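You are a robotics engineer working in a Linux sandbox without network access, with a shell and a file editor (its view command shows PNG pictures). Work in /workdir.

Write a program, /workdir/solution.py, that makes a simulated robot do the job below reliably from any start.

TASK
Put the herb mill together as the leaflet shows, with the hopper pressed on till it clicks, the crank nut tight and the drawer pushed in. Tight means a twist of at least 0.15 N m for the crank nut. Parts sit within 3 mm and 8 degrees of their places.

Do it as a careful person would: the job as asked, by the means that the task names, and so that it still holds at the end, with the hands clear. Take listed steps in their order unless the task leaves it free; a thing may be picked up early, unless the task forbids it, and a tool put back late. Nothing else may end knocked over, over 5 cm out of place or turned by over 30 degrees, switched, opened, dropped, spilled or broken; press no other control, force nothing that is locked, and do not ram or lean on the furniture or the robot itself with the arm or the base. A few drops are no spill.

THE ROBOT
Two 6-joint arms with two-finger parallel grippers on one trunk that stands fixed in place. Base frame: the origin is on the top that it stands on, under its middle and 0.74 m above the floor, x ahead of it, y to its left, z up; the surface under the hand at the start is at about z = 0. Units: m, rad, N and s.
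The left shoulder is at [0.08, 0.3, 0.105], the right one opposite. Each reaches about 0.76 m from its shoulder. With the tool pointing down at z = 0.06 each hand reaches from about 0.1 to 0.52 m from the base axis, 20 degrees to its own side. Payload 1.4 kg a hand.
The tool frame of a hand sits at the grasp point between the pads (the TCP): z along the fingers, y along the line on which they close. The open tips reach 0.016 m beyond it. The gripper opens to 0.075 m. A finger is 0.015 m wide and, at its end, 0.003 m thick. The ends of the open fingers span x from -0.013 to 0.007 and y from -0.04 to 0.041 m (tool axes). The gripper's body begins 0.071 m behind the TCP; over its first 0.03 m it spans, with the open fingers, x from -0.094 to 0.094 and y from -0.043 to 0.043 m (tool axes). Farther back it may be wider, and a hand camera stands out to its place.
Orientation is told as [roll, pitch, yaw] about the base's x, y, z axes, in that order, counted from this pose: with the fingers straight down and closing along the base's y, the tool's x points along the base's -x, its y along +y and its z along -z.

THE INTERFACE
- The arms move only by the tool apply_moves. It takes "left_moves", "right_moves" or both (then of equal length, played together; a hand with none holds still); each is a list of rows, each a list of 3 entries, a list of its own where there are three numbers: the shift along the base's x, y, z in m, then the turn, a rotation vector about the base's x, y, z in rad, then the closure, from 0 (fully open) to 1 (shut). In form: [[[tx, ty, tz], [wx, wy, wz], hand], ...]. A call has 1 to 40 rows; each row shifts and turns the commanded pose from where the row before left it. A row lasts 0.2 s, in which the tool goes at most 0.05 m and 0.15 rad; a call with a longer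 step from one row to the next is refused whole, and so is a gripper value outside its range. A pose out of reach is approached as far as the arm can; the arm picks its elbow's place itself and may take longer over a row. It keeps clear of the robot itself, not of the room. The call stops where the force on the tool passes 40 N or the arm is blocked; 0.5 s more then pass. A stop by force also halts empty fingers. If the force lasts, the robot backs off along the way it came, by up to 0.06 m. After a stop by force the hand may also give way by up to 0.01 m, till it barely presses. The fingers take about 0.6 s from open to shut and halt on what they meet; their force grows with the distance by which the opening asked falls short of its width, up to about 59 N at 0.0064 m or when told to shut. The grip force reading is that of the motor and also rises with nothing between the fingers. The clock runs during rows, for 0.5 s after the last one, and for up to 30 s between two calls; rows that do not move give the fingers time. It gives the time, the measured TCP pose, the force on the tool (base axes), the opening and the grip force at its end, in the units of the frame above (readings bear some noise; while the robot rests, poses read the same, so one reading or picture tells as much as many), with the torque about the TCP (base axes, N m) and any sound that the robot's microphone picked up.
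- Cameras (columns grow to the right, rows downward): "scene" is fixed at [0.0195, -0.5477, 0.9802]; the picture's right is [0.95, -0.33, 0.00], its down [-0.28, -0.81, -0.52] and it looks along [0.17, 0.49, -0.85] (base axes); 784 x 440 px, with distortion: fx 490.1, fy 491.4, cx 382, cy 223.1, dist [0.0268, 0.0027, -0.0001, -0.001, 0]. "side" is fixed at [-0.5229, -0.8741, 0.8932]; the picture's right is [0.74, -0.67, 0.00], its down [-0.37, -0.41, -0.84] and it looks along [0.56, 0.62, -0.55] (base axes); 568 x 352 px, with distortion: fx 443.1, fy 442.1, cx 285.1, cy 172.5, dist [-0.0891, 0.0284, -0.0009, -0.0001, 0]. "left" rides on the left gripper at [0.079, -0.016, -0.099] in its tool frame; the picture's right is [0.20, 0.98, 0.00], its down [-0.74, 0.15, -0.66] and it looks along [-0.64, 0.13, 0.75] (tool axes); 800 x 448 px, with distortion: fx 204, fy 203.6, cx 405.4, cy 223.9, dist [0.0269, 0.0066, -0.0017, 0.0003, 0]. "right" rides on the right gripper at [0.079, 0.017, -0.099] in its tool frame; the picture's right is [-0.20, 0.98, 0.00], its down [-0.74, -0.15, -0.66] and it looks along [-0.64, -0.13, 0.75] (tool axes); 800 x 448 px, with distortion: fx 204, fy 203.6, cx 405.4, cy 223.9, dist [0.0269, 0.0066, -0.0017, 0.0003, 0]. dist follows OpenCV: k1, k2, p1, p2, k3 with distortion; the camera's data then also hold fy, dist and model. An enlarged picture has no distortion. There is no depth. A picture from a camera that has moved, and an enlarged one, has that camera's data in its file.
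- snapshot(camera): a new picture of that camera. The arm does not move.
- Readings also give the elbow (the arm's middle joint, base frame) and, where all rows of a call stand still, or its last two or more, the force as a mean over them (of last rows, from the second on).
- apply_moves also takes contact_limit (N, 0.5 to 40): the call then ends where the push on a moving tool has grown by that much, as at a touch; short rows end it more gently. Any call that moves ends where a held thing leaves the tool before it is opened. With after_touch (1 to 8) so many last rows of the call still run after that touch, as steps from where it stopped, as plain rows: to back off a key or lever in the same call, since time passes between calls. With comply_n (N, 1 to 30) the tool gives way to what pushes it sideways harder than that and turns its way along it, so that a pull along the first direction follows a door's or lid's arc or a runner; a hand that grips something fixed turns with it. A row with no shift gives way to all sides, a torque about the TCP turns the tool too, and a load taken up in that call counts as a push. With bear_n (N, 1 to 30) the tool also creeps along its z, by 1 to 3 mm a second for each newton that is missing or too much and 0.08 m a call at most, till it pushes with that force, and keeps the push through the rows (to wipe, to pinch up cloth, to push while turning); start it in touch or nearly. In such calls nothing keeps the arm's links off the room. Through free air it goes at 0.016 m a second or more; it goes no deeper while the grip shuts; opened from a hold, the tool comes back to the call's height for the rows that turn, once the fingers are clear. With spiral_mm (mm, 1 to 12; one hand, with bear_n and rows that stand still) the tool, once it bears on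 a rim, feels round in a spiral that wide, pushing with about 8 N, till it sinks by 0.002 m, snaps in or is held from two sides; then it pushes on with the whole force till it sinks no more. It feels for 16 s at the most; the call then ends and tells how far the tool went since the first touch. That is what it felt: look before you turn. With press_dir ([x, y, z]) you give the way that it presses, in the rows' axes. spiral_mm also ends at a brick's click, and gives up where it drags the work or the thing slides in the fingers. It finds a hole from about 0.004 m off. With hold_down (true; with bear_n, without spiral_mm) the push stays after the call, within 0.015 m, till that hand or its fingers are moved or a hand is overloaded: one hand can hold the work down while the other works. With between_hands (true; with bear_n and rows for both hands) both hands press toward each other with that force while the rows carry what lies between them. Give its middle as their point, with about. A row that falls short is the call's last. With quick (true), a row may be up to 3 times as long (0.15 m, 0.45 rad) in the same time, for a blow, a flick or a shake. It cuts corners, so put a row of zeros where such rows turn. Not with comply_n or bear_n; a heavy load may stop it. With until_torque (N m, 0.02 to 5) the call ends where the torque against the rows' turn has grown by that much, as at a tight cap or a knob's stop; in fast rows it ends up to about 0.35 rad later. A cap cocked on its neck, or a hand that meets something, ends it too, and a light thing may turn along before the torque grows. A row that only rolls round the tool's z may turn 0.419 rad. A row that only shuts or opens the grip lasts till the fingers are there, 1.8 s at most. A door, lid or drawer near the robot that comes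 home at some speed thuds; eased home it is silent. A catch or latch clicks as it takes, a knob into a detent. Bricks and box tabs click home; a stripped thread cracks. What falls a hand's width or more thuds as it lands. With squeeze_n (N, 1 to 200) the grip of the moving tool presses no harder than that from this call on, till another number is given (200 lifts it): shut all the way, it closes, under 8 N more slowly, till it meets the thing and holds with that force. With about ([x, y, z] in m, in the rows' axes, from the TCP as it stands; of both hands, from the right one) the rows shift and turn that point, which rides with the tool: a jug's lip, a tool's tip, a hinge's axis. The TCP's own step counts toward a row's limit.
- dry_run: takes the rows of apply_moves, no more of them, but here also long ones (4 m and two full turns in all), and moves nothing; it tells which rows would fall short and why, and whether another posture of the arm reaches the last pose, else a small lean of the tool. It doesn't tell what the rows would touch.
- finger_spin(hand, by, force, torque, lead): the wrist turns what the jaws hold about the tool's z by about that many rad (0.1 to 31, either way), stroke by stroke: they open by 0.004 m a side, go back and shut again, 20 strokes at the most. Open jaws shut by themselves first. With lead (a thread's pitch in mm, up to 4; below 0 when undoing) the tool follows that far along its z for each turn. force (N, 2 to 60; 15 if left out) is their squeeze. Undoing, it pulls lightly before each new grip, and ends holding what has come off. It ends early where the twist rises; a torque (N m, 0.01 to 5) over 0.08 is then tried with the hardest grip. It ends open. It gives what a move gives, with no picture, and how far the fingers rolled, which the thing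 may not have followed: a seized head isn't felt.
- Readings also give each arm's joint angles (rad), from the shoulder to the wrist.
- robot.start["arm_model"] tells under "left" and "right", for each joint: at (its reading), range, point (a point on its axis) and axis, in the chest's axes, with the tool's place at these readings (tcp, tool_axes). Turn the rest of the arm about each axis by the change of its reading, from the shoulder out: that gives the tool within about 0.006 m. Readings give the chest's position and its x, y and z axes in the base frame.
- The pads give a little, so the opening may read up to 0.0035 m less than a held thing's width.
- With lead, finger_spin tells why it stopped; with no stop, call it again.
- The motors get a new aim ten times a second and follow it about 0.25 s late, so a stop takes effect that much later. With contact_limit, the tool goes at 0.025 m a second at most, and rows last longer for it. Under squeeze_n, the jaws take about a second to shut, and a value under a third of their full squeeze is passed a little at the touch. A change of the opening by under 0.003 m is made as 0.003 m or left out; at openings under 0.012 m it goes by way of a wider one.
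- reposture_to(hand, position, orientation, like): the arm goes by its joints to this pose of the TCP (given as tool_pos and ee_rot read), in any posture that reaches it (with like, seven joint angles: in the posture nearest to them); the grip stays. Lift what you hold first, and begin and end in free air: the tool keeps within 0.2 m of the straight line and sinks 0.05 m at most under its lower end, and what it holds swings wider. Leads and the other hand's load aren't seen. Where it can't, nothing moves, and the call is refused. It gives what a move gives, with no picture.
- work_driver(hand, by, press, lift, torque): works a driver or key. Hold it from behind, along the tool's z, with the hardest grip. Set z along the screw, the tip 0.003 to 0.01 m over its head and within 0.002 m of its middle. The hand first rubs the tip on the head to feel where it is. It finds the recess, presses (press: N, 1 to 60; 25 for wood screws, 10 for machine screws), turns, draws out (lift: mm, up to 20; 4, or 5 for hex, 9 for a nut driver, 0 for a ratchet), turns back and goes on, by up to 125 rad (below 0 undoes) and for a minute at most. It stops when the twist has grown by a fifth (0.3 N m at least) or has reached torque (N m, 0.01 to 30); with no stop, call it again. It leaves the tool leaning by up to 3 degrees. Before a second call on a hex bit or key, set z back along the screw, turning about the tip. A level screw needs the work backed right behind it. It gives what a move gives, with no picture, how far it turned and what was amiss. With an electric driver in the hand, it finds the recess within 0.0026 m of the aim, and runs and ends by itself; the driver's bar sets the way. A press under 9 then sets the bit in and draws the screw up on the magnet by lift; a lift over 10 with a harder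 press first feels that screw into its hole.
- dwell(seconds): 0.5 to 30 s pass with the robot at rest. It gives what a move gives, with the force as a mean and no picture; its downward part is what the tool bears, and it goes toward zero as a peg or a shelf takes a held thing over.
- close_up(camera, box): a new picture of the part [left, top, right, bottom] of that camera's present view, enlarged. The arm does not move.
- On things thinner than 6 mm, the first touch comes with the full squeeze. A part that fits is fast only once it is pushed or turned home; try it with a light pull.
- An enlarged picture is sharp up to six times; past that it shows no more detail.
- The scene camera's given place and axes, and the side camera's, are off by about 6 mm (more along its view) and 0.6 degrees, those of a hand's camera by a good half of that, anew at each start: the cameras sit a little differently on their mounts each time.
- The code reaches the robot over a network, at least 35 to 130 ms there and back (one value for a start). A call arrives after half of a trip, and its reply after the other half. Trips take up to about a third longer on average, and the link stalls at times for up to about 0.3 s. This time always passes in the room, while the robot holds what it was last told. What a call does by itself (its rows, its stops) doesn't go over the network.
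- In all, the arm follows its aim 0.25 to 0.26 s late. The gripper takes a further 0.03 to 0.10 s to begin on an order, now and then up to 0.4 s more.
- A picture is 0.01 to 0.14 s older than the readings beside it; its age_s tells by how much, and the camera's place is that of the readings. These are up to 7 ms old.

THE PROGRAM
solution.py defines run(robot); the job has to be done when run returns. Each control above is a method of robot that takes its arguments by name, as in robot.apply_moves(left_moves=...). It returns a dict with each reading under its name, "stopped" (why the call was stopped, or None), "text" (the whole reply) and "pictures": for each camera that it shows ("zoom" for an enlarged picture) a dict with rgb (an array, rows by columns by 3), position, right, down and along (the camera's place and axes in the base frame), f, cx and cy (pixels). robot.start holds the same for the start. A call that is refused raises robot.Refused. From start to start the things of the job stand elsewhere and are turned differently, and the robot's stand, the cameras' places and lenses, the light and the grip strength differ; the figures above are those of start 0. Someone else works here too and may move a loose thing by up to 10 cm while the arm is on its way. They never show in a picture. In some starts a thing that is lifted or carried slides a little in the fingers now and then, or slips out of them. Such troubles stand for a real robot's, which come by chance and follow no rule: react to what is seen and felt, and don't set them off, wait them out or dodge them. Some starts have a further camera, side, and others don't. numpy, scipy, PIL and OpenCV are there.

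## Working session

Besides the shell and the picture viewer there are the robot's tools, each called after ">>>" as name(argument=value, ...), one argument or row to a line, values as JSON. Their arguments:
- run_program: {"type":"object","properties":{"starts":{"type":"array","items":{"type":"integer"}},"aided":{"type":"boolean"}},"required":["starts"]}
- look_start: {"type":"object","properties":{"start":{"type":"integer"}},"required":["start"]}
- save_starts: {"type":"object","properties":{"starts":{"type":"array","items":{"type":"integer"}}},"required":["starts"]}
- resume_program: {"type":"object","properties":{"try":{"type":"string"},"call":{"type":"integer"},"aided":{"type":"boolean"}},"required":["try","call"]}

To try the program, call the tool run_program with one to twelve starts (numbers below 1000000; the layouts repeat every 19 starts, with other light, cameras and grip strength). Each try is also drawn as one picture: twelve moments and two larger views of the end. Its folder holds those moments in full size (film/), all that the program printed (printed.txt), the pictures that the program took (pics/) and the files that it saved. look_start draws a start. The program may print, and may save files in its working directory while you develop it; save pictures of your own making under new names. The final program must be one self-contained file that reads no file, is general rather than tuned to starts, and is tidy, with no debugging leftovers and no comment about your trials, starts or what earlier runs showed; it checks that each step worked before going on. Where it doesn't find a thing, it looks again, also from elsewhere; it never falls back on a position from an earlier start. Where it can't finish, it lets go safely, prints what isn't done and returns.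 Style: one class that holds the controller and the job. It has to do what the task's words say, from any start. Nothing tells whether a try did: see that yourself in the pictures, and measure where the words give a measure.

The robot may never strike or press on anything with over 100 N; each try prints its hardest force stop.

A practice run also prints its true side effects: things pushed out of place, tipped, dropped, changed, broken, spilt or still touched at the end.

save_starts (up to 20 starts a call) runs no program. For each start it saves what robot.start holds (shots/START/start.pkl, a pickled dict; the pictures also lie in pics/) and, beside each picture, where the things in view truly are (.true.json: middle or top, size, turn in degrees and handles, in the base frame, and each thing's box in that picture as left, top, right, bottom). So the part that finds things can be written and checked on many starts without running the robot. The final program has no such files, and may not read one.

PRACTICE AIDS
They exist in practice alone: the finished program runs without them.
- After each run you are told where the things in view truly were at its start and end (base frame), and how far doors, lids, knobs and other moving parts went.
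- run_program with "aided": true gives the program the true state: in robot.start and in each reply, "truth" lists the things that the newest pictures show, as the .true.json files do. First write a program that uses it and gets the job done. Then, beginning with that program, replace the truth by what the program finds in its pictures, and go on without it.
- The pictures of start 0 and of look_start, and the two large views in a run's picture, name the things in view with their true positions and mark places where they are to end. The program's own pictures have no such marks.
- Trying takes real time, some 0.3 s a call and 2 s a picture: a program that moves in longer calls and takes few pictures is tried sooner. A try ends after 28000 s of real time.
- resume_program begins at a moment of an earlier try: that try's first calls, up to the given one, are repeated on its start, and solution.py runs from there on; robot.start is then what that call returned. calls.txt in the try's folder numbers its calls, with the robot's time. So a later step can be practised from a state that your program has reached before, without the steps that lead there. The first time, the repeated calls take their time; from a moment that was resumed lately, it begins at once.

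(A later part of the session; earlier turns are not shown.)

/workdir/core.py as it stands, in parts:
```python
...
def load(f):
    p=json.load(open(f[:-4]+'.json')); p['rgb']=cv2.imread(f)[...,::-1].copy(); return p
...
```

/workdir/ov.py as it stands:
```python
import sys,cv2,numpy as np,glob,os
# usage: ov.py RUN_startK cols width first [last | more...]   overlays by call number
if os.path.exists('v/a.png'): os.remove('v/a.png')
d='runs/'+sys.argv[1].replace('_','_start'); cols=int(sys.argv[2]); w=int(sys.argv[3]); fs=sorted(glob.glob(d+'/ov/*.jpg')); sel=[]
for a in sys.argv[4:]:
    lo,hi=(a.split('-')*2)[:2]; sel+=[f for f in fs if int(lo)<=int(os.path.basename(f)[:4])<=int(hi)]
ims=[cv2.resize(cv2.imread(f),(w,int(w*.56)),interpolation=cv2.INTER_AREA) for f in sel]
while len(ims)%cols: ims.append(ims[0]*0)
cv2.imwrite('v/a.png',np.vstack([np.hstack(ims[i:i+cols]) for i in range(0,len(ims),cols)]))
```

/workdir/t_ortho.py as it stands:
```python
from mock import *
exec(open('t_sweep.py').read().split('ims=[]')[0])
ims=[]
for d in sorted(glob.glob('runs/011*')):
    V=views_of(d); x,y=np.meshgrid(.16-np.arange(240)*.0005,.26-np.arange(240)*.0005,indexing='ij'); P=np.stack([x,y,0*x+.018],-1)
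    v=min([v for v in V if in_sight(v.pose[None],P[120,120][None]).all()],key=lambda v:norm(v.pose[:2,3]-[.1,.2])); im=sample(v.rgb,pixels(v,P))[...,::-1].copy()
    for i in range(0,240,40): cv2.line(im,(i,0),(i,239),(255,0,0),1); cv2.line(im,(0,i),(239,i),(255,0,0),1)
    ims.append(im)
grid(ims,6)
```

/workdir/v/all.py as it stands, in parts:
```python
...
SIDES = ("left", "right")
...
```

View /workdir/v/a.png

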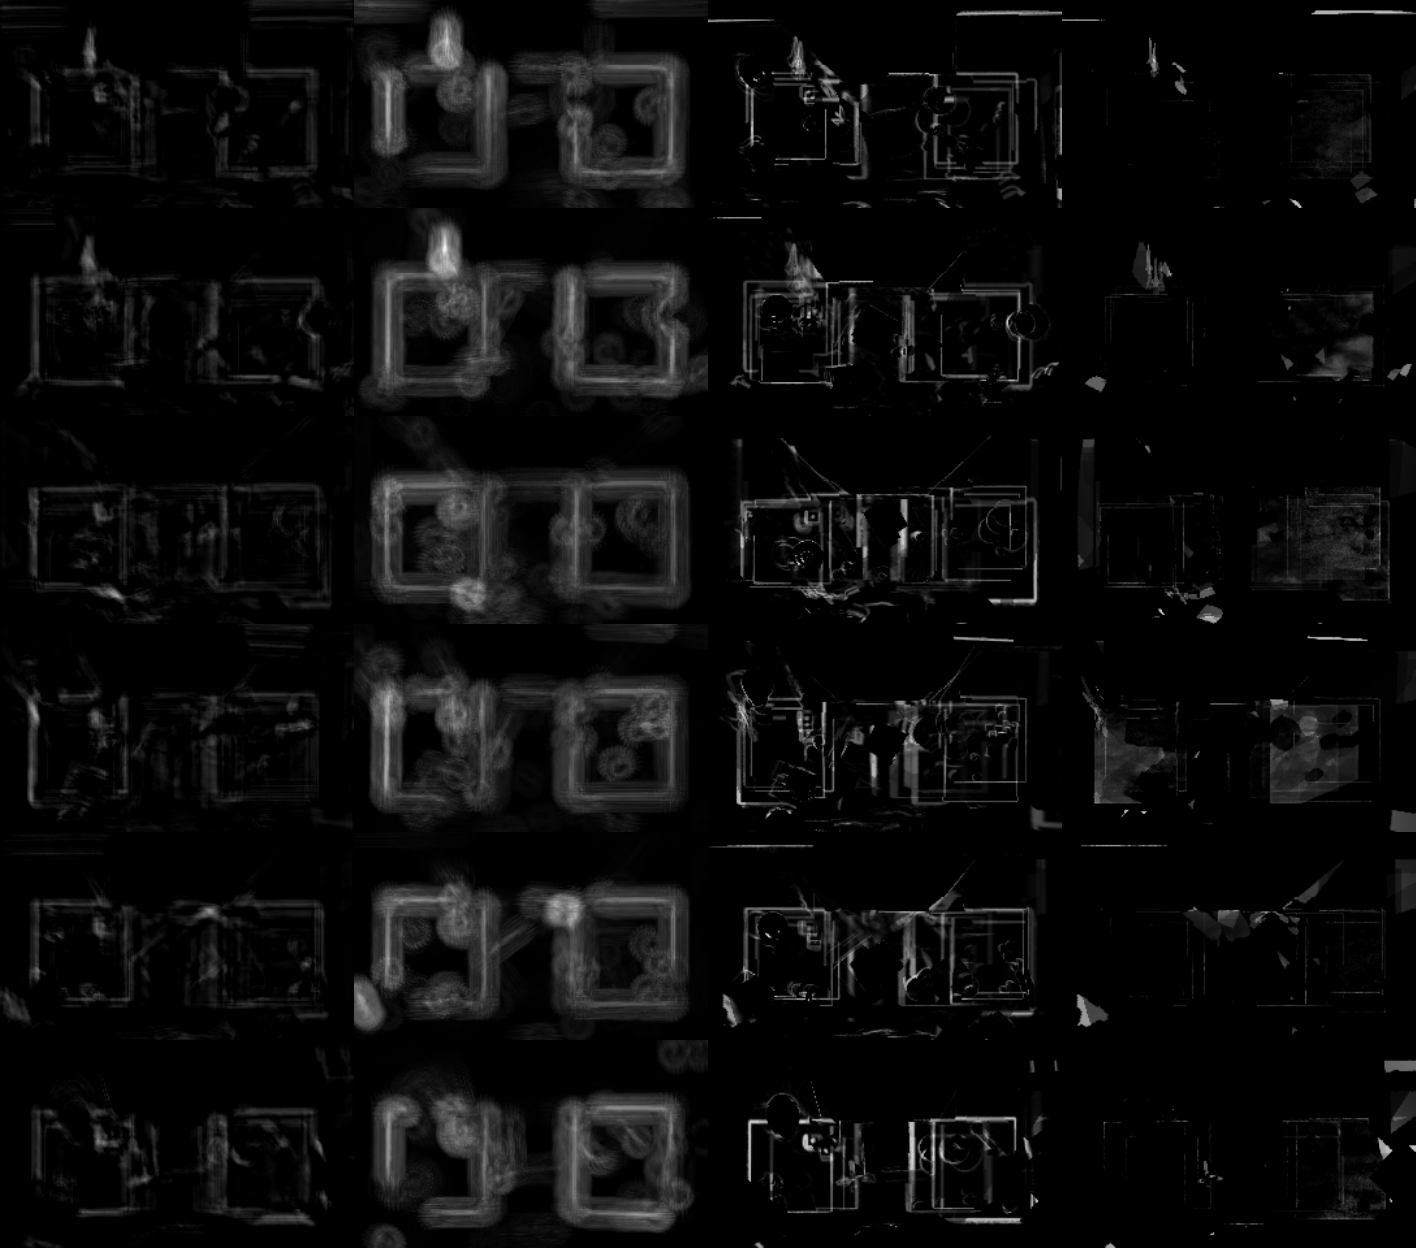

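```bash
cd /workdir; sed -i 's/min(\[v for v in V if in_sight(v.pose\[None\],P\[120,120\]\[None\]).all()\],key=lambda v:norm(v.pose\[:2,3\]-\[.1,.2\]))/min(V,key=lambda v:norm(v.pose[:2,3]-[.1,.2])+1-in_sight(v.pose[None],P[120,120][None]).all())/' t_ortho.py; rm v/a.png; python3 t_ortho.py
```

```text
(no output)
```

View /workdir/v/a.png

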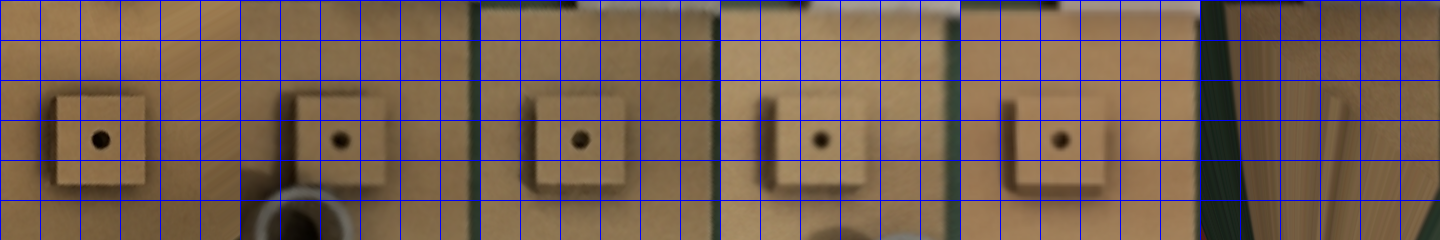

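```bash
cd /workdir; cut -c1-150 runs/011_start32/log.txt | tail -22; python3 ov.py 011_32 4 480 7-99
```

```text
   3    3.3   match left left score 0.63 sur 1 n 149 d [-1.3 -0.1 -0.6  1.4 -4.6 -2.2] sd [3.1 3.1 3.1 7.  7.  7. ] px/mm 5.9
   4    5.0 drive right by [ 0.  0. 70.] to [ 397.9 -293.   191.3] err [ 1.   0.  -2.5 -1.2  2.8 -1.7] dq [ 0.6  4.1  4.9 -6.2  1.6  2. ] F [ 2.3  0.2
   6    6.0   match right right score 0.59 sur 2 n 141 d [ 0.7 -1.   4.2 -0.6 -6.   0.1] sd [3.1 3.1 3.1 7.  7.  7. ] px/mm 6.0
   7    8.0 drive left by [-140.9    6.9   64.9] to [257.2 300.  256.1] err [ -3.8   0.5   1.6   2.7 -10.4   5.4] dq [ -2.2 -17.7   3.5   3.9  -6.7  -
   8    9.9 drive right by [-142.2   -7.2   66.8] to [ 257.2 -300.   256.1] err [-2.4  0.1  1.6 -1.9 -7.4  0.2] dq [  3.  -10.7  -0.3   3.6   3.2   1.
  11    9.9   match scene bench score 0.79 sur 1 n 210 d [  4.  -14.4  -2.4  -4.6   4.9   0.1] sd [21.7 20.9 12.8 12.  12.  41.8] px/mm 0.5
  11    9.9   match left bench score 0.78 sur 6 n 181 d [ -9.1  -4.7 -12.2  30.2  63.6  -3.5] sd [20.6 17.9 15.1 31.5 54.1 44.3] px/mm 0.6
  11    9.9   match right bench score 0.90 sur 2 n 80 d [ -4.    6.2  10.2  25.2  29.9 -19.7] sd [32.  16.8 23.9 31.5 54.1 44.1] px/mm 0.6
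  12   12.4 drive left by [-26.6  56.6 -68.8] to [224.6 358.6 197.6] err [ 0.3 -1.1 -1.7 -7.5 12.1 10.4] dq [ -4.9   9.2   0.7   2.   -2.1 -15.7] F [ 
  13   12.4   match left bench score 0.75 sur 3 n 261 d [ 0.2 -0.2  3.2  4.2 -5.2 -4.4] sd [ 3.4  3.5  2.7  9.2 11.4  7.3] px/mm 0.5
  14   15.5 drive left by [ 41.2 182.4 132.7] to [267.6 540.8 325.9] err [ -2.8  -1.4  -4.5 -17.4  11.8  14.1] dq [  0.6   2.1   5.3  13.9  -2.2 -15.1
  15   15.5   match left bench score 0.87 sur 2 n 253 d [ 0.6  0.5  0.2  8.4 -2.7  1.3] sd [ 4.6  4.3  2.6  9.5 10.5  7.8] px/mm 0.5
  16   15.5   match left bench score 0.86 sur 13 n 251 d [ 2.3 -0.9  0.4 -1.7 -1.5  5.9] sd [0.6 0.7 0.8 1.9 3.5 1.7] px/mm 0.5
  17   18.6 drive left by [ 108.6 -193.5  -93.7] to [375.6 348.4 225.4] err [  0.7  -1.4  -0.8   2.2  -0.2 -11.9] dq [-4.9  0.4  3.2 -2.9  0.3  7.4] F
  18   18.6   match left bench score 0.78 sur 9 n 184 d [ -0.6   4.6   1.3   2.    1.3 -12.4] sd [3.2 2.8 2.  6.2 8.9 7.8] px/mm 0.5
  19   23.1 drive left by [ -60.7 -252.2   73.3] to [317.9  91.9 297. ] err [ -2.   -0.5  -1.9   7.4  -2.4 -16.8] dq [-4.6 -1.4  5.9  0.2 -0.6 14.9] F
  20   23.1   match left bench score 0.82 sur 4 n 223 d [-0.3  0.5  1.5 -7.  -1.9 -6.7] sd [ 4.1  3.3  2.3  7.6 10.3  7.4] px/mm 0.5
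  21   24.3 drive left by [-1.6  1.7  4.9] to [317.   91.1 297.3] err [-0.8 -0.1  0.7  0.  -2.1  0.4] dq [-2.1 -3.   0.4  0.2 -2.  -1.8] F [-0.5 -0.8 
  22   24.3   match left bench score 0.82 sur 2 n 223 d [ 0.3 -1.  -0.3 -2.6 -1.8  0.7] sd [1.5 1.2 0.9 2.6 5.1 3.4] px/mm 0.5
  23   27.4 drive left by [-65.8 211.4 -39.7] to [250.2 302.7 258. ] err [ -3.8  -0.4   2.2  -8.1 -11.7  14.5] dq [ -1.  -17.6   1.1   4.6  -3.1 -17.1
  24   27.4   match scene bench score 0.79 sur 0 n 207 d [-0.2 -0.2  0.1 -1.1  0.7 -0.3] sd [1.4 1.4 2.3 3.4 4.  2.8] px/mm 0.5
  24   27.4 cpu 14.571669788
```

View /workdir/v/a.png

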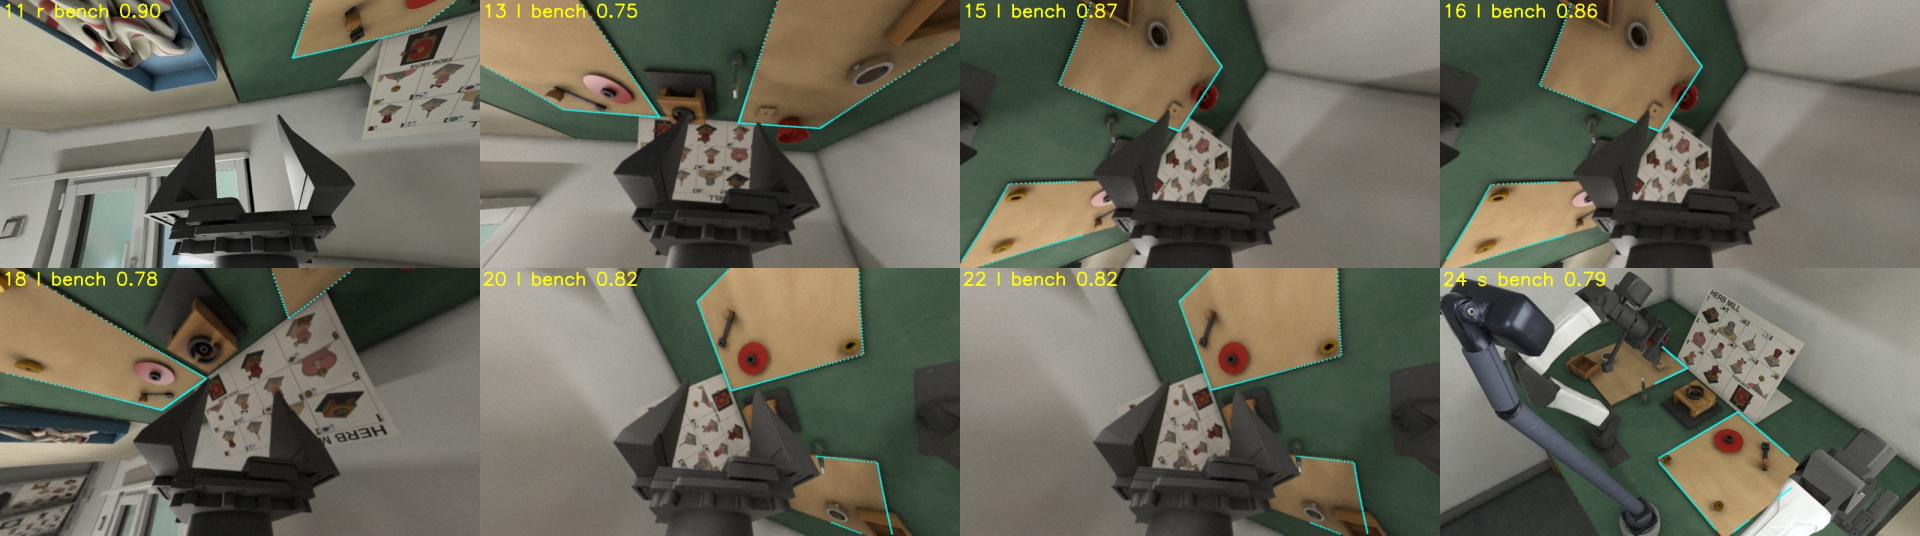

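```bash
cd /workdir; python3 - <<'E'
from core import *
np.set_printoptions(precision=1)
A=[]
for f in sorted(glob.glob('runs/011*/moves.pkl')):
    M=pickle.load(open(f,'rb'))
    for h in SIDES:
        m=[x for x in M if x[0]==h]
        for a,b in zip(m,m[1:]):
            if np.abs(b[1]-a[4]).max()==0: continue
            A.append(np.r_[a[4]-a[1],(a[5]-a[4])*a[6],(a[5]-b[1])*a[6],a[6]])
A=np.array(A); print(len(A))
A=[]
for f in sorted(glob.glob('runs/011*/moves.pkl')):
    M=pickle.load(open(f,'rb'))
    for h in SIDES:
        m=np.array([np.r_[a[4]-a[1],(a[5]-a[4])*a[6],a[6]] for a in M if a[0]==h]); A.append(m)
        print(f[5:16],h[0],'bias',np.array([(m[m[:,12+j]>0,6+j].mean()-m[m[:,12+j]<0,6+j].mean())/2 for j in range(6)])*1000,'lag',m[:,6:12].mean(0)*1000)
A=np.vstack(A)
for j in range(6):
    o=[]
    for lo,hi in((0,.05),(.05,.15),(.15,.4),(.4,1),(1,9)):
        for s in (1,-1):
            k=(np.abs(A[:,j])>lo)&(np.abs(A[:,j])<hi)&(A[:,12+j]==s)
            o.append('%4.0f±%-2.0f'%(A[k,6+j].mean()*1000,A[k,6+j].std()*1000) if k.sum() else '   -   ')
        o.append('|')
    print('J',j+1,*o)
E
```

```text
23
011_start10 l bias [-4.6  1.9 -0.8 -1.6 -2.5 -4.4] lag [ 5.  12.5 17.6 14.7 16.9 15.7]
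011_start10 r bias [ 5.1 -1.1 -1.  -4.6  1.2  3.6] lag [ 7.  11.2 15.1 13.5 15.7 11.7]
011_start14 l bias [-0.2 -1.2  0.7 -3.1  2.3 -1. ] lag [ 8.   9.1 15.5 16.7 14.1 11.9]
011_start14 r bias [ 3.1  0.3 -0.  -2.7 -0.6  8.6] lag [ 5.4  9.2 16.  19.4 17.8 19.5]
011_start19 l bias [ 3.1 -1.4 -0.4 -2.1  1.6  2.1] lag [ 7.5  8.9 16.1 17.3 19.1 16.9]
011_start19 r bias [-1.  -0.6  0.6 -3.8 -0.4 -2.9] lag [ 5.2 13.5 19.7 15.6 16.4 14.4]
011_start25 l bias [ 2.3  0.9 -1.3 -1.6  0.5 -0.3] lag [ 7.9 13.  18.7 18.  13.2 14. ]
011_start25 r bias [ 0.9  0.2 -1.5 -1.1  1.7 -1.1] lag [ 7.  14.7 15.8 15.3 17.8 13.7]
011_start27 l bias [ 0.9  0.9 -3.8 -0.8 -1.2 -1.3] lag [ 9.6 12.4 18.  14.6 14.3 16.9]
011_start27 r bias [ 1.  -4.6  4.7 -3.2  2.8  1.2] lag [ 5.2 11.9 12.3 17.6 15.6 16.1]
011_start32 l bias [ 3.2  1.1 -3.  -2.8  2.4  4.1] lag [ 7.7 11.  17.7 15.4 12.5 21.1]
011_start32 r bias [ nan  nan -2.3  nan -2.1  nan] lag [ 6.  13.7 19.6 15.7 13.   7.6]
J 1    7±7     4±5  |   10±3     7±1  |    9±3     9±3  |   12±5     6±2  |   14±2    10±0  |
J 2   14±1     9±3  |    9±3    14±7  |   11±4    17±7  |   13±5     6±4  |    -       -    |
J 3   13±1    18±3  |   17±3    16±6  |   15±2    18±6  |   17±4    21±3  |    -       -    |
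J 4   10±5    14±4  |   14±3    20±4  |   17±2    18±2  |    -       -    |    -       -    |
J 5   14±3    12±5  |   14±2    15±2  |   18±5    18±5  |   22±5    17±5  |    -       -    |
J 6   13±6    10±4  |   14±2    19±0  |   15±5    18±2  |   25±11   17±6  |   22±6    21±5  |<stdin>:17: RuntimeWarning: Mean of empty slice.
numpy/_core/_methods.py:144: RuntimeWarning: invalid value encountered in scalar divide
  ret = ret.dtype.type(ret / rcount)
```

```bash
cd /workdir; ls; wc -l src/*
```

```text
__pycache__
arm0.pkl
arm0.py
arm10.pkl
arm8.pkl
build.py
core.py
dev_tail.py
exp
lib.py
m_arm.py
m_arm2.py
m_arm3.py
m_base.py
m_parts.py
mock.py
mont.py
off.py
ov.py
pics
room.py
runs
shapes0.py
shapes1.py
shots
solution.py
src
start0
t_fingers.py
t_lay.py
t_match.py
t_ortho.py
t_scan.py
t_sweep.py
v
vis.py
  182 src/a_geometry.py
  270 src/b_shapes.py
  247 src/c_vision.py
   94 src/d_search.py
   14 src/e_parts.py
  116 src/f_state.py
  152 src/g_motion.py
  144 src/h_looking.py
 1219 total
```

```bash
cd /workdir; cat src/a_geometry.py src/b_shapes.py
```

```text
"""Puts the herb mill together with two soft, imprecise arms.

Every thing is a small model whose edges are matched in the hand cameras' pictures. One Kalman filter
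turns those matches into the things' poses and into a calibration of both arms. Each part is then picked,
lined up over its seat under the eyes of both cameras, let down and checked, in the leaflet's order.

Poses are 4 x 4 matrices, and a twist is a shift and a rotation vector about a pose's own origin.
Most helpers take stacks of either. Units are metres and radians.
"""
from types import SimpleNamespace as Record

import cv2
import numpy as np
from numpy.linalg import norm
from scipy.linalg import block_diag
from scipy.spatial.distance import cdist
from scipy.spatial.transform import Rotation

PI = np.pi
X, Y, Z = 0, 1, 2
UP = np.array([0., 0., 1.])


# ---------------------------------------------------------------- poses

def shift(*where):
    """A translation, given as one vector or as x, y and z."""
    p = np.asarray(where[0], float) if len(where) == 1 else np.stack(np.broadcast_arrays(*where), -1)
    pose = np.tile(np.eye(4), p.shape[:-1] + (1, 1))
    pose[..., :3, 3] = p
    return pose


def turn(axis, angle):
    """A rotation about the X, Y or Z axis."""
    pose = np.tile(np.eye(4), np.shape(angle) + (1, 1))
    i, j = (axis + 1) % 3, (axis + 2) % 3
    pose[..., i, i] = pose[..., j, j] = np.cos(angle)
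    pose[..., j, i] = np.sin(angle)
    pose[..., i, j] = -np.sin(angle)
    return pose


def inverse(pose):
    back = pose.copy()
    back[..., :3, :3] = pose[..., :3, :3].swapaxes(-1, -2)
    back[..., :3, 3:] = -back[..., :3, :3] @ pose[..., :3, 3:]
    return back


def moved(pose, points):
    points = np.asarray(points, float)
    origin = pose[..., :3, 3] if points.ndim == 1 else pose[..., None, :3, 3]
    return points @ pose[..., :3, :3].swapaxes(-1, -2) + origin


def nudged(pose, twist):
    twist = np.asarray(twist, float)
    out = shift(pose[..., :3, 3] + twist[..., :3])
    spin = Rotation.from_rotvec(twist[..., 3:].reshape(-1, 3)).as_matrix()
    out[..., :3, :3] = spin.reshape(twist.shape[:-1] + (3, 3)) @ pose[..., :3, :3]
    return out


def twist_between(a, b):
    """The twist that nudges pose a into pose b."""
    spin = b[..., :3, :3] @ a[..., :3, :3].swapaxes(-1, -2)
    angles = Rotation.from_matrix(spin.reshape(-1, 3, 3)).as_rotvec().reshape(spin.shape[:-1])
    return np.concatenate([b[..., :3, 3] - a[..., :3, 3], angles], -1)


def lever(arm):
    """The matrix that carries a twist over to a point that lies further on by the vector arm."""
    matrix = np.eye(6)
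    matrix[:3, 3:] = np.cross(arm, np.eye(3))
    return matrix


def unit(v):
    return v / (norm(v, axis=-1, keepdims=True) + 1e-12)


def spread(*deviations):
    return np.diag(np.square(deviations))


def pose_from(position, axes):
    pose = shift(position)
    pose[:3, :3] = Rotation.from_matrix(axes).as_matrix()
    return pose


def heading(pose):
    return np.arctan2(pose[..., 1, 0], pose[..., 0, 0])


def wrapped(angle, period=2 * PI):
    return (angle + period / 2) % period - period / 2


def every(*choices):
    """All combinations of the choices, one flat array for each."""
    return [grid.ravel() for grid in np.meshgrid(*choices, indexing="ij")]


def thinned(count, most):
    return np.linspace(0, count - 1, min(count, most)).astype(int)


# ---------------------------------------------------------------- the arm

SIDES = ("left", "right")
OTHER = {"left": "right", "right": "left"}
FEET = {"left": shift(.06, .3, 0), "right": shift(.06, -.3, 0)}
SHOULDER = np.array([.02, 0, .1052])
UPPER_ARM, FOREARM, ELBOW_CRANK, WRIST = .264, .245, .06, .0739
WRIST_TO_TCP = np.array([.044, 0, .1664])
JOINT_AXES = (Z, Y, Y, Y, X, Z)
JOINT_RANGE = np.array([[-2.5, -1.536, .5, -1.536, -1.536, -2.06], [2.5, 2.06, 3.054, 1.536, 1.536, 2.06]])
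FINGERS_DOWN = turn(Y, PI)
FULL_GAP = .075
LAG = np.array([.009, .017, .017, .017, .014, .014])
BACKLASH = np.array([-.003, -.001, -.001, -.002, -.004, -.0035])
DRIFT = .004


def arm_frames(joints):
    """The frames of the six joints and of the tool, from the arm's foot."""
    links = ([0, 0, 0], SHOULDER, [0, 0, UPPER_ARM], [-ELBOW_CRANK, 0, FOREARM], [0, 0, WRIST], [0, 0, 0])
    frames = [np.eye(4)]
    for i, link in enumerate(links):
        frames.append(frames[-1] @ shift(link) @ turn(JOINT_AXES[i], joints[..., i]))
    return frames[1:] + [frames[-1] @ shift(WRIST_TO_TCP)]


def arm_joints(tool):
    """The joints for a tool pose. Out of reach, the elbow comes out below its range."""
    wrist = moved(tool, -WRIST_TO_TCP)
    swing = np.arctan2(wrist[..., Y], wrist[..., X])
    axes = turn(Z, -swing) @ tool
    pitch = np.arctan2(axes[..., X, Z], axes[..., Z, Z]) % (2 * PI)
    out = np.hypot(wrist[..., X], wrist[..., Y]) - SHOULDER[X] - WRIST * np.sin(pitch)
    up = wrist[..., Z] - SHOULDER[Z] - WRIST * np.cos(pitch)
    fore = np.hypot(FOREARM, ELBOW_CRANK)
    cosine = (out ** 2 + up ** 2 - UPPER_ARM ** 2 - fore ** 2) / (2 * UPPER_ARM * fore)
    bend = np.arccos(np.clip(cosine, -1, 1))
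    shoulder = np.arctan2(out, up) - np.arctan2(fore * np.sin(bend), UPPER_ARM + fore * np.cos(bend))
    elbow = bend + np.arctan2(ELBOW_CRANK, FOREARM)
    return np.stack([swing, shoulder, elbow, pitch - shoulder - elbow, -np.arcsin(np.clip(axes[..., Y, Z], -1, 1)),
                     np.arctan2(axes[..., Y, X], axes[..., Y, Y])], -1)


def joint_room(joints):
    return np.minimum(joints - JOINT_RANGE[0], JOINT_RANGE[1] - joints).min(-1)


def joint_twists(frames):
    """The tool's twist for a turn of each joint, as columns."""
    axes = np.array([frame[:3, axis] for frame, axis in zip(frames, JOINT_AXES)])
    arms = np.array([frames[-1][:3, 3] - frame[:3, 3] for frame in frames[:6]])
    return np.vstack([np.cross(axes, arms).T, axes.T])


def overhang(joints):
    """How far the hand hangs out beyond each joint, about its mean; the links sag in proportion."""
    pitch = np.cumsum(joints[..., 1:4], -1)
    links = np.sin(pitch) * [UPPER_ARM, FOREARM, .15] - [.08, .22, .04]
    out = np.zeros(joints.shape)
    out[..., 1:4] = np.cumsum(links[..., ::-1], -1)[..., ::-1]
    return out



def rows_between(a, b, pace):
    """Twists that take the tool from joints a to joints b, each within that share of a row's limits."""
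    def steps(count):
        poses = arm_frames(np.linspace(a, b, count + 1))[-1]
        return twist_between(poses[:-1], poses[1:])

    rough = steps(6)
    longest = max(norm(rough[:, :3], axis=1).max() / .05, norm(rough[:, 3:], axis=1).max() / .15)
    return steps(int(6 * longest / pace) + 1)

# ---------------------------------------------------------------- shapes

# Paints, each a range of redness, log(r / g), and of blueness, log(r b / g / g).
ANY, GREEN, GREY, BOARD, WOOD, RED, BRASS = range(7)
PAINTS = np.array([[-99, 99, -99, 99], [-.9, -.13, -1.2, -.15], [-.13, .13, -.2, .2], [.08, .3, -.32, -.05],
                   [.24, .8, -.47, .05], [.4, 99, .15, 99], [-.13, 1.2, -99, -.48]], np.float32)


def solid(faces=(), paint=ANY, points=(), tangents=(), cones=(), boxes=(), lathes=()):
    """A shape: painted triangles, points along its edges, cones that give outlines, and bodies to keep off."""
    faces = np.reshape(faces, (-1, 3, 3))
    return Record(faces=faces, paints=np.broadcast_to(paint, len(faces)).astype(int),
                  points=np.reshape(points, (-1, 3)), tangents=np.reshape(tangents, (-1, 3)),
                  cones=list(cones), boxes=list(boxes), lathes=list(lathes))


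def joined(*shapes):
    stack = {key: np.concatenate([vars(s)[key] for s in shapes]) for key in ("faces", "paints", "points", "tangents")}
    lists = {key: [item for s in shapes for item in vars(s)[key]] for key in ("cones", "boxes", "lathes")}
    return Record(**stack, **lists)


def placed(pose, shape):
    return solid(moved(pose, shape.faces.reshape(-1, 3)), shape.paints, moved(pose, shape.points),
                 shape.tangents @ pose[:3, :3].T,
                 *[[(pose @ own, size) for own, size in items] for items in (shape.cones, shape.boxes, shape.lathes)])


def wire(corners, step):
    """Visible edges along a chain of corners."""
    corners = np.array(corners, float)
    pieces = []
    for a, b in zip(corners, corners[1:]):
        n = max(1, round(norm(b - a) / step))
        pieces.append(solid(points=a + np.outer((np.arange(n) + .5) / n, b - a), tangents=np.tile(unit(b - a), (n, 1))))
    return joined(*pieces)


def loft(loops, paint):
    """The skin over a stack of four-cornered loops."""
    loops = np.array(loops, float)
    quads = [loops[0], loops[-1]] + [np.array([a[i - 1], a[i], b[i], b[i - 1]])
                                     for a, b in zip(loops, loops[1:]) for i in range(4)]
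    return solid([quad[[0, i, i + 1]] for quad in quads for i in (1, 2)], paint)


def block(low, high, paint, step=None):
    """A box; with a step, its twelve edges are visible."""
    (x0, y0, z0), (x1, y1, z1) = low, high
    loops = [[(x0, y0, z), (x1, y0, z), (x1, y1, z), (x0, y1, z)] for z in (z0, z1)]
    edges = [wire(chain, step) for chain in [loop + loop[:1] for loop in loops] + list(zip(*loops))] if step else []
    return joined(loft(loops, paint), *edges, solid(boxes=[(shift(np.add(low, high) / 2), np.subtract(high, low) / 2)]))


def lathe(profile, paint, step, smooth=(), arc=(0, 2 * PI)):
    """A turned body from (radius, height) corners, with one paint or one for each stretch between them.

    Every corner makes a visible circle, but for those listed as smooth.
    """
    profile = np.array(profile, float)
    span = arc[1] - arc[0]
    around = np.linspace(*arc, int((14 + 450 * profile[:, 0].max()) * span / 2 / PI) + 2)

    def circle(radius, height, angles):
        return np.c_[radius * np.cos(angles), radius * np.sin(angles), np.full(len(angles), height)]

    pieces = [solid(lathes=[(np.eye(4), profile)])]
    for i, (radius, height) in enumerate(profile):
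        if radius > 0 and i not in smooth:
            n = max(12, int(radius * span / step))
            angles = arc[0] + (np.arange(n) + .5) / n * span
            pieces.append(solid(points=circle(radius, height, angles), tangents=circle(1, 0, angles + PI / 2)))
    for low, high, colour in zip(profile, profile[1:], np.broadcast_to(paint, len(profile) - 1)):
        p, q = circle(*low, around), circle(*high, around)
        faces = [np.stack(corners, 1) for corners, radius in (((p[:-1], p[1:], q[1:]), low[0]),
                                                              ((p[:-1], q[:-1], q[1:]), high[0])) if radius > 0]
        count = round((high[1] - low[1]) / step)
        pieces.append(solid(np.concatenate(faces), colour, cones=[(np.eye(4), (*low, *high, count))] * int(count > 0)))
        if span < 2 * PI:
            pieces += [wire([p[end], q[end]], step) for end in (0, -1)]
    return joined(*pieces)


def distance_to(shape, points):
    """The distance of points from the shape's surface; inside a box it is negative."""
    nearest = np.full(len(points), np.inf)
    for pose, half in shape.boxes:
        beyond = np.abs(moved(inverse(pose), points)) - half
        nearest = np.minimum(nearest, norm(np.maximum(beyond, 0), axis=1) + np.minimum(beyond.max(1), 0))
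    for pose, profile in shape.lathes:
        local = moved(inverse(pose), points)
        r, z = np.hypot(local[:, :1], local[:, 1:2]) - profile[:-1, 0], local[:, 2:] - profile[:-1, 1]
        dr, dz = np.diff(profile, axis=0).T
        along = np.clip((r * dr + z * dz) / (dr ** 2 + dz ** 2), 0, 1)
        nearest = np.minimum(nearest, np.hypot(r - along * dr, z - along * dz).min(1))
    return nearest


def reach_of(shape):
    return norm(shape.faces, axis=2).max()


def surface_points(shape, count):
    """Points spread over the shape by area, and their paints."""
    faces = shape.faces
    area = np.cumsum(norm(np.cross(faces[:, 1] - faces[:, 0], faces[:, 2] - faces[:, 0]), axis=1))
    chosen = np.searchsorted(area, (np.arange(count) + .5) / count * area[-1])
    weights = np.random.default_rng(0).dirichlet([1, 1, 1], count)
    return (faces[chosen] * weights[..., None]).sum(1), shape.paints[chosen]


def outposts(shape, count):
    """A few points that span the shape, each as far as can be from those before."""
    points = np.vstack([shape.faces.reshape(-1, 3), surface_points(shape, 300)[0]])
    away, chosen = norm(points - points.mean(0), axis=1), []
    for _ in range(count):
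        chosen.append(points[away.argmax()])
        away = np.minimum(away if len(chosen) > 1 else np.inf, norm(points - chosen[-1], axis=1))
    return np.array(chosen)


# A finger in sections: z, x of its sloping edge, and y of its inner and outer face beyond half the gap.
FINGER = np.array([[.013, -.006, 0, .0023], [-.015, -.032, 0, .0075], [-.033, -.05, .001, .015],
                   [-.051, -.07, .003, .023], [-.061, -.094, .004, .028], [-.073, -.094, .004, .028]])
FINGER_TIP, FINGER_BACK = FINGER[0, 0], .007
PALM = block([-.097, -.049, -.097], [.008, .049, -.073], ANY)


def finger_shapes(gap):
    fingers = []
    for side in (1, -1):
        loops = np.array([[(x, side * (gap / 2 + y), z) for x, y in
                           ((FINGER_BACK, outer), (FINGER_BACK, inner), (edge, inner), (edge, outer))]
                          for z, edge, inner, outer in FINGER])
        chains = [loops[:4, 0], loops[:3, 2], loops[:3, 3], loops[0, :3]]
        fingers.append(joined(loft(loops, GREY), *[wire(chain, .0015) for chain in chains]))
    return fingers


def hand_balls(gap):
    """Balls (x, y, z, radius) in the tool frame that fill the hand."""
    balls = []
    for z in (.012, .008, .002, -.005, -.013, -.023, -.035, -.049, -.063):
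        edge, inner, outer = (np.interp(-z, -FINGER[:, 0], FINGER[:, i]) for i in (1, 2, 3))
        radius = (outer - inner) / 2
        balls += [(x, side * (gap / 2 + inner + radius), z, radius) for side in (1, -1)
                  for x in np.linspace(edge + radius, FINGER_BACK - radius, 3 if z > -.015 else 4)]
    balls += [(x, y, -.085, .018) for x in (-.083, -.058, -.031, -.006) for y in (-.035, 0, .035)]
    balls += [(-.044, 0, -.11, .036), (-.044, 0, -.14, .036), (-.044, 0, -.175, .048)]
    balls += [(.085, 0, -.106, .033), (.05, 0, -.113, .018), (.015, 0, -.119, .016)]
    return np.array(balls)


def ball_faces(centres, radii):
    """Rough skins for balls."""
    corners = np.stack(every(*[(-1.25, 1.25)] * 3), -1)[:, :, None] * np.eye(3)
    return (centres[:, None, None] + radii[:, None, None, None] * corners).reshape(-1, 3, 3)


# Balls that fill the links: the joint whose frame they are in, then x, y, z and radius.
LINK_BALLS = ([(1, 0, 0, z, .045) for z in (.03, .09, .15, .21, .264)]
              + [(2, -.05, 0, z, .045) for z in (.02, .09, .16)] + [(3, 0, 0, 0, .05)])


def base_shape():
    side, front, top, plate, door, roof, hole, step = .05, -.05, .058, .012, .036, .046, .018, .002
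    collar = [(.031, top), (.031, .0688), (.0303, .0695), (.0255, .0695), (.0243, .0683), (.0243, top)]
    slot = .171
    outline = [[(-side, front, top), (side, front, top), (side, side, top), (-side, side, top), (-side, front, top),
                (-side, front, plate), (-door, front, plate), (-door, front, roof), (door, front, roof),
                (door, front, plate), (side, front, plate), (side, front, top)],
               [(side, front, plate), (side, side, plate), (side, side, top)],
               [(side, side, plate), (-side, side, plate), (-side, side, top)],
               [(-side, side, plate), (-side, front, plate)]]
    return joined(block([-.075, -.088, 0], [.075, .062, plate], GREY, 2 * step),
                  block([-side, front, roof], [side, -.025, top], WOOD), block([-side, .025, roof], [side, side, top], WOOD),
                  block([-side, front, roof], [-.025, side, top], WOOD), block([.025, front, roof], [side, side, top], WOOD),
                  block([-side, front, plate], [-door, side, roof], WOOD), block([door, front, plate], [side, side, roof], WOOD),
                  block([-door, .04, plate], [door, side, roof], WOOD),
                  lathe(collar, GREY, step / 2, (1, 4), (slot, PI - slot)),
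                  lathe(collar, GREY, step / 2, (1, 4), (PI + slot, 2 * PI - slot)),
                  lathe([(.037, top), (hole, top), (hole, roof)], WOOD, step / 2, (0,)),
                  lathe([(.008, roof), (.008, .054), (.0045, .054), (.0045, roof)], GREY, step / 2, (0, 3)),
                  *[wire(chain, step) for chain in outline])


def ring_shape():
    wall = [(.0163, 0), (.0235, 0), (.0235, .024), (.0189, .024), (.0163, 0)]
    lug = block([.0235, -.0037, 0], [.03, .0037, .0096], ANY, .001)
    return joined(lathe(wall, [GREY, ANY, GREY, ANY], .001, (4,)), lug, placed(turn(Z, PI), lug))


def spindle_shape():
    shaft = [(0, 0), (.004, 0), (.004, .012), (.015, .012), (.0077, .033), (.0058, .033), (.0058, .0875), (0, .0875)]
    thread = [(.003, .099), (.003, .111), (.002, .113), (0, .113)]
    return joined(lathe(shaft, [ANY, ANY, ANY, ANY, GREY, ANY, GREY], .001),
                  block([-.0036, -.0036, .0875], [.0036, .0036, .099], ANY, .0007), lathe(thread, GREY, .0007, (0, 1)))


def hopper_shape():
    wall = [(.0315, 0), (.0335, 0), (.0335, .026), (.045, .0512), (.045, .06), (.0416, .06), (.0416, .0512),
            (.0285, .022), (.0315, .015), (.0315, 0)]
    hub = [(.0132, .038), (.0132, .0467), (.009, .0467), (.009, .038)]
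    return joined(lathe(wall, RED, .002, (2, 3, 6, 7, 8, 9)), lathe(hub, RED, .0012, (0, 3)))


def bush_shape():
    wall = [(.0062, 0), (.0083, 0), (.0083, .0075), (.0115, .0075), (.0115, .0187), (.0062, .0187), (.0062, 0)]
    return lathe(wall, [BRASS] * 5 + [ANY], .0007, (6,))


def lid_shape():
    disc = [(.0065, 0), (.0405, 0), (.0405, .0055), (.045, .0055), (.045, .008), (.013, .011), (.013, .021),
            (.0066, .021), (.0065, 0)]
    return lathe(disc, [RED] * 5 + [GREY, GREY, ANY], .0015, (2, 8))


def crank_shape():
    half, top, hole = .0112, .012, .0039
    square = [(hole, hole), (-hole, hole), (-hole, -hole), (hole, -hole), (hole, hole)]
    knob = [(.007, .005), (.01, .016), (.01, .029), (.0065, .034), (0, .034)]
    return joined(block([-half, -half, 0], [half, half, top], GREY, .0012),
                  *[wire([(x, y, z) for x, y in square], .0006) for z in (0, top)],
                  block([half, -.0075, 0], [.0865, .0075, .005], GREY, .002),
                  placed(shift(.0765, 0, 0), lathe(knob, WOOD, .0012, (0, 1, 2, 3))))


def nut_shape():
    wall = [(.0033, 0), (.009, 0), (.009, .0045), (.0126, .0045), (.0126, .014), (.0033, .014), (.0033, 0)]
    return lathe(wall, [BRASS] * 5 + [ANY], .0007, (6,))


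def drawer_shape():
    side, top, back, front, wall, step = .0352, .032, .0565, -.0308, .004, .002
    edges = []
    for x, y, heights in ((side, back, (0, top)), (side - wall, back - wall, (wall, top))):
        edges += [[(-x, front, z), (-x, y, z), (x, y, z), (x, front, z)] for z in heights]
        edges += [[(corner, y, z) for z in heights] for corner in (x, -x)]
    knob = lathe([(.0067, .0387), (.0067, .0447), (.0102, .0447), (.0102, .0567), (0, .0567)], BRASS, step / 2)
    return joined(block([-side, front, 0], [wall - side, back, top], WOOD), block([side - wall, front, 0], [side, back, top], WOOD),
                  block([-side, back - wall, 0], [side, back, top], WOOD), block([-side, front, 0], [side, back, wall], WOOD),
                  block([-.042, -.0387, 0], [.042, front, .0373], WOOD, step),
                  placed(shift(0, 0, .0188) @ turn(X, PI / 2), knob), *[wire(chain, step) for chain in edges])


BOARD_HALF, BOARD_OFFSET, BOARD_TOP = np.array([.165, .15]), .29, .008
# The leaflet, the walls and the tub, about the point between the boards.
SURROUNDINGS = joined(placed(shift(.169, 0, .001) @ turn(Y, .52), block([0, -.21, 0], [.003, .21, .3], ANY)),
                      block([.2, -.21, 0], [.36, .21, .004], ANY), block([.28, -.21, 0], [.32, .21, .19], ANY),
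                      block([.37, -1, 0], [1, 1, 1], ANY), block([-1, .57, 0], [1, 1, 1], ANY),
                      block([-.22, -.95, 0], [.15, -.64, .07], ANY))
# The camera's pole and the arms' feet.
STAND = joined(block([-.045, -.045, 0], [.045, .045, 1], ANY),
               *[placed(foot, block([-.04, -half, 0], [.04, half, top], ANY))
                 for foot in FEET.values() for half, top in ((.103, .008), (.04, .05))])


def bench_shape():
    x, y = BOARD_HALF
    rim = [(x, y, BOARD_TOP), (-x, y, BOARD_TOP), (-x, -y, BOARD_TOP), (x, -y, BOARD_TOP), (x, y, BOARD_TOP)]
    board = joined(block([-x, -y, 0], [x, y, BOARD_TOP], BOARD), wire(rim, .006))
    return joined(placed(shift(0, BOARD_OFFSET, 0), board), placed(shift(0, -BOARD_OFFSET, 0), board), SURROUNDINGS)


def ground_height(points):
    """The height of the bench under points that are given in its frame."""
    return BOARD_TOP * ((np.abs(points[..., X]) < BOARD_HALF[X])
                        & (np.abs(np.abs(points[..., Y]) - BOARD_OFFSET) < BOARD_HALF[Y]))
```

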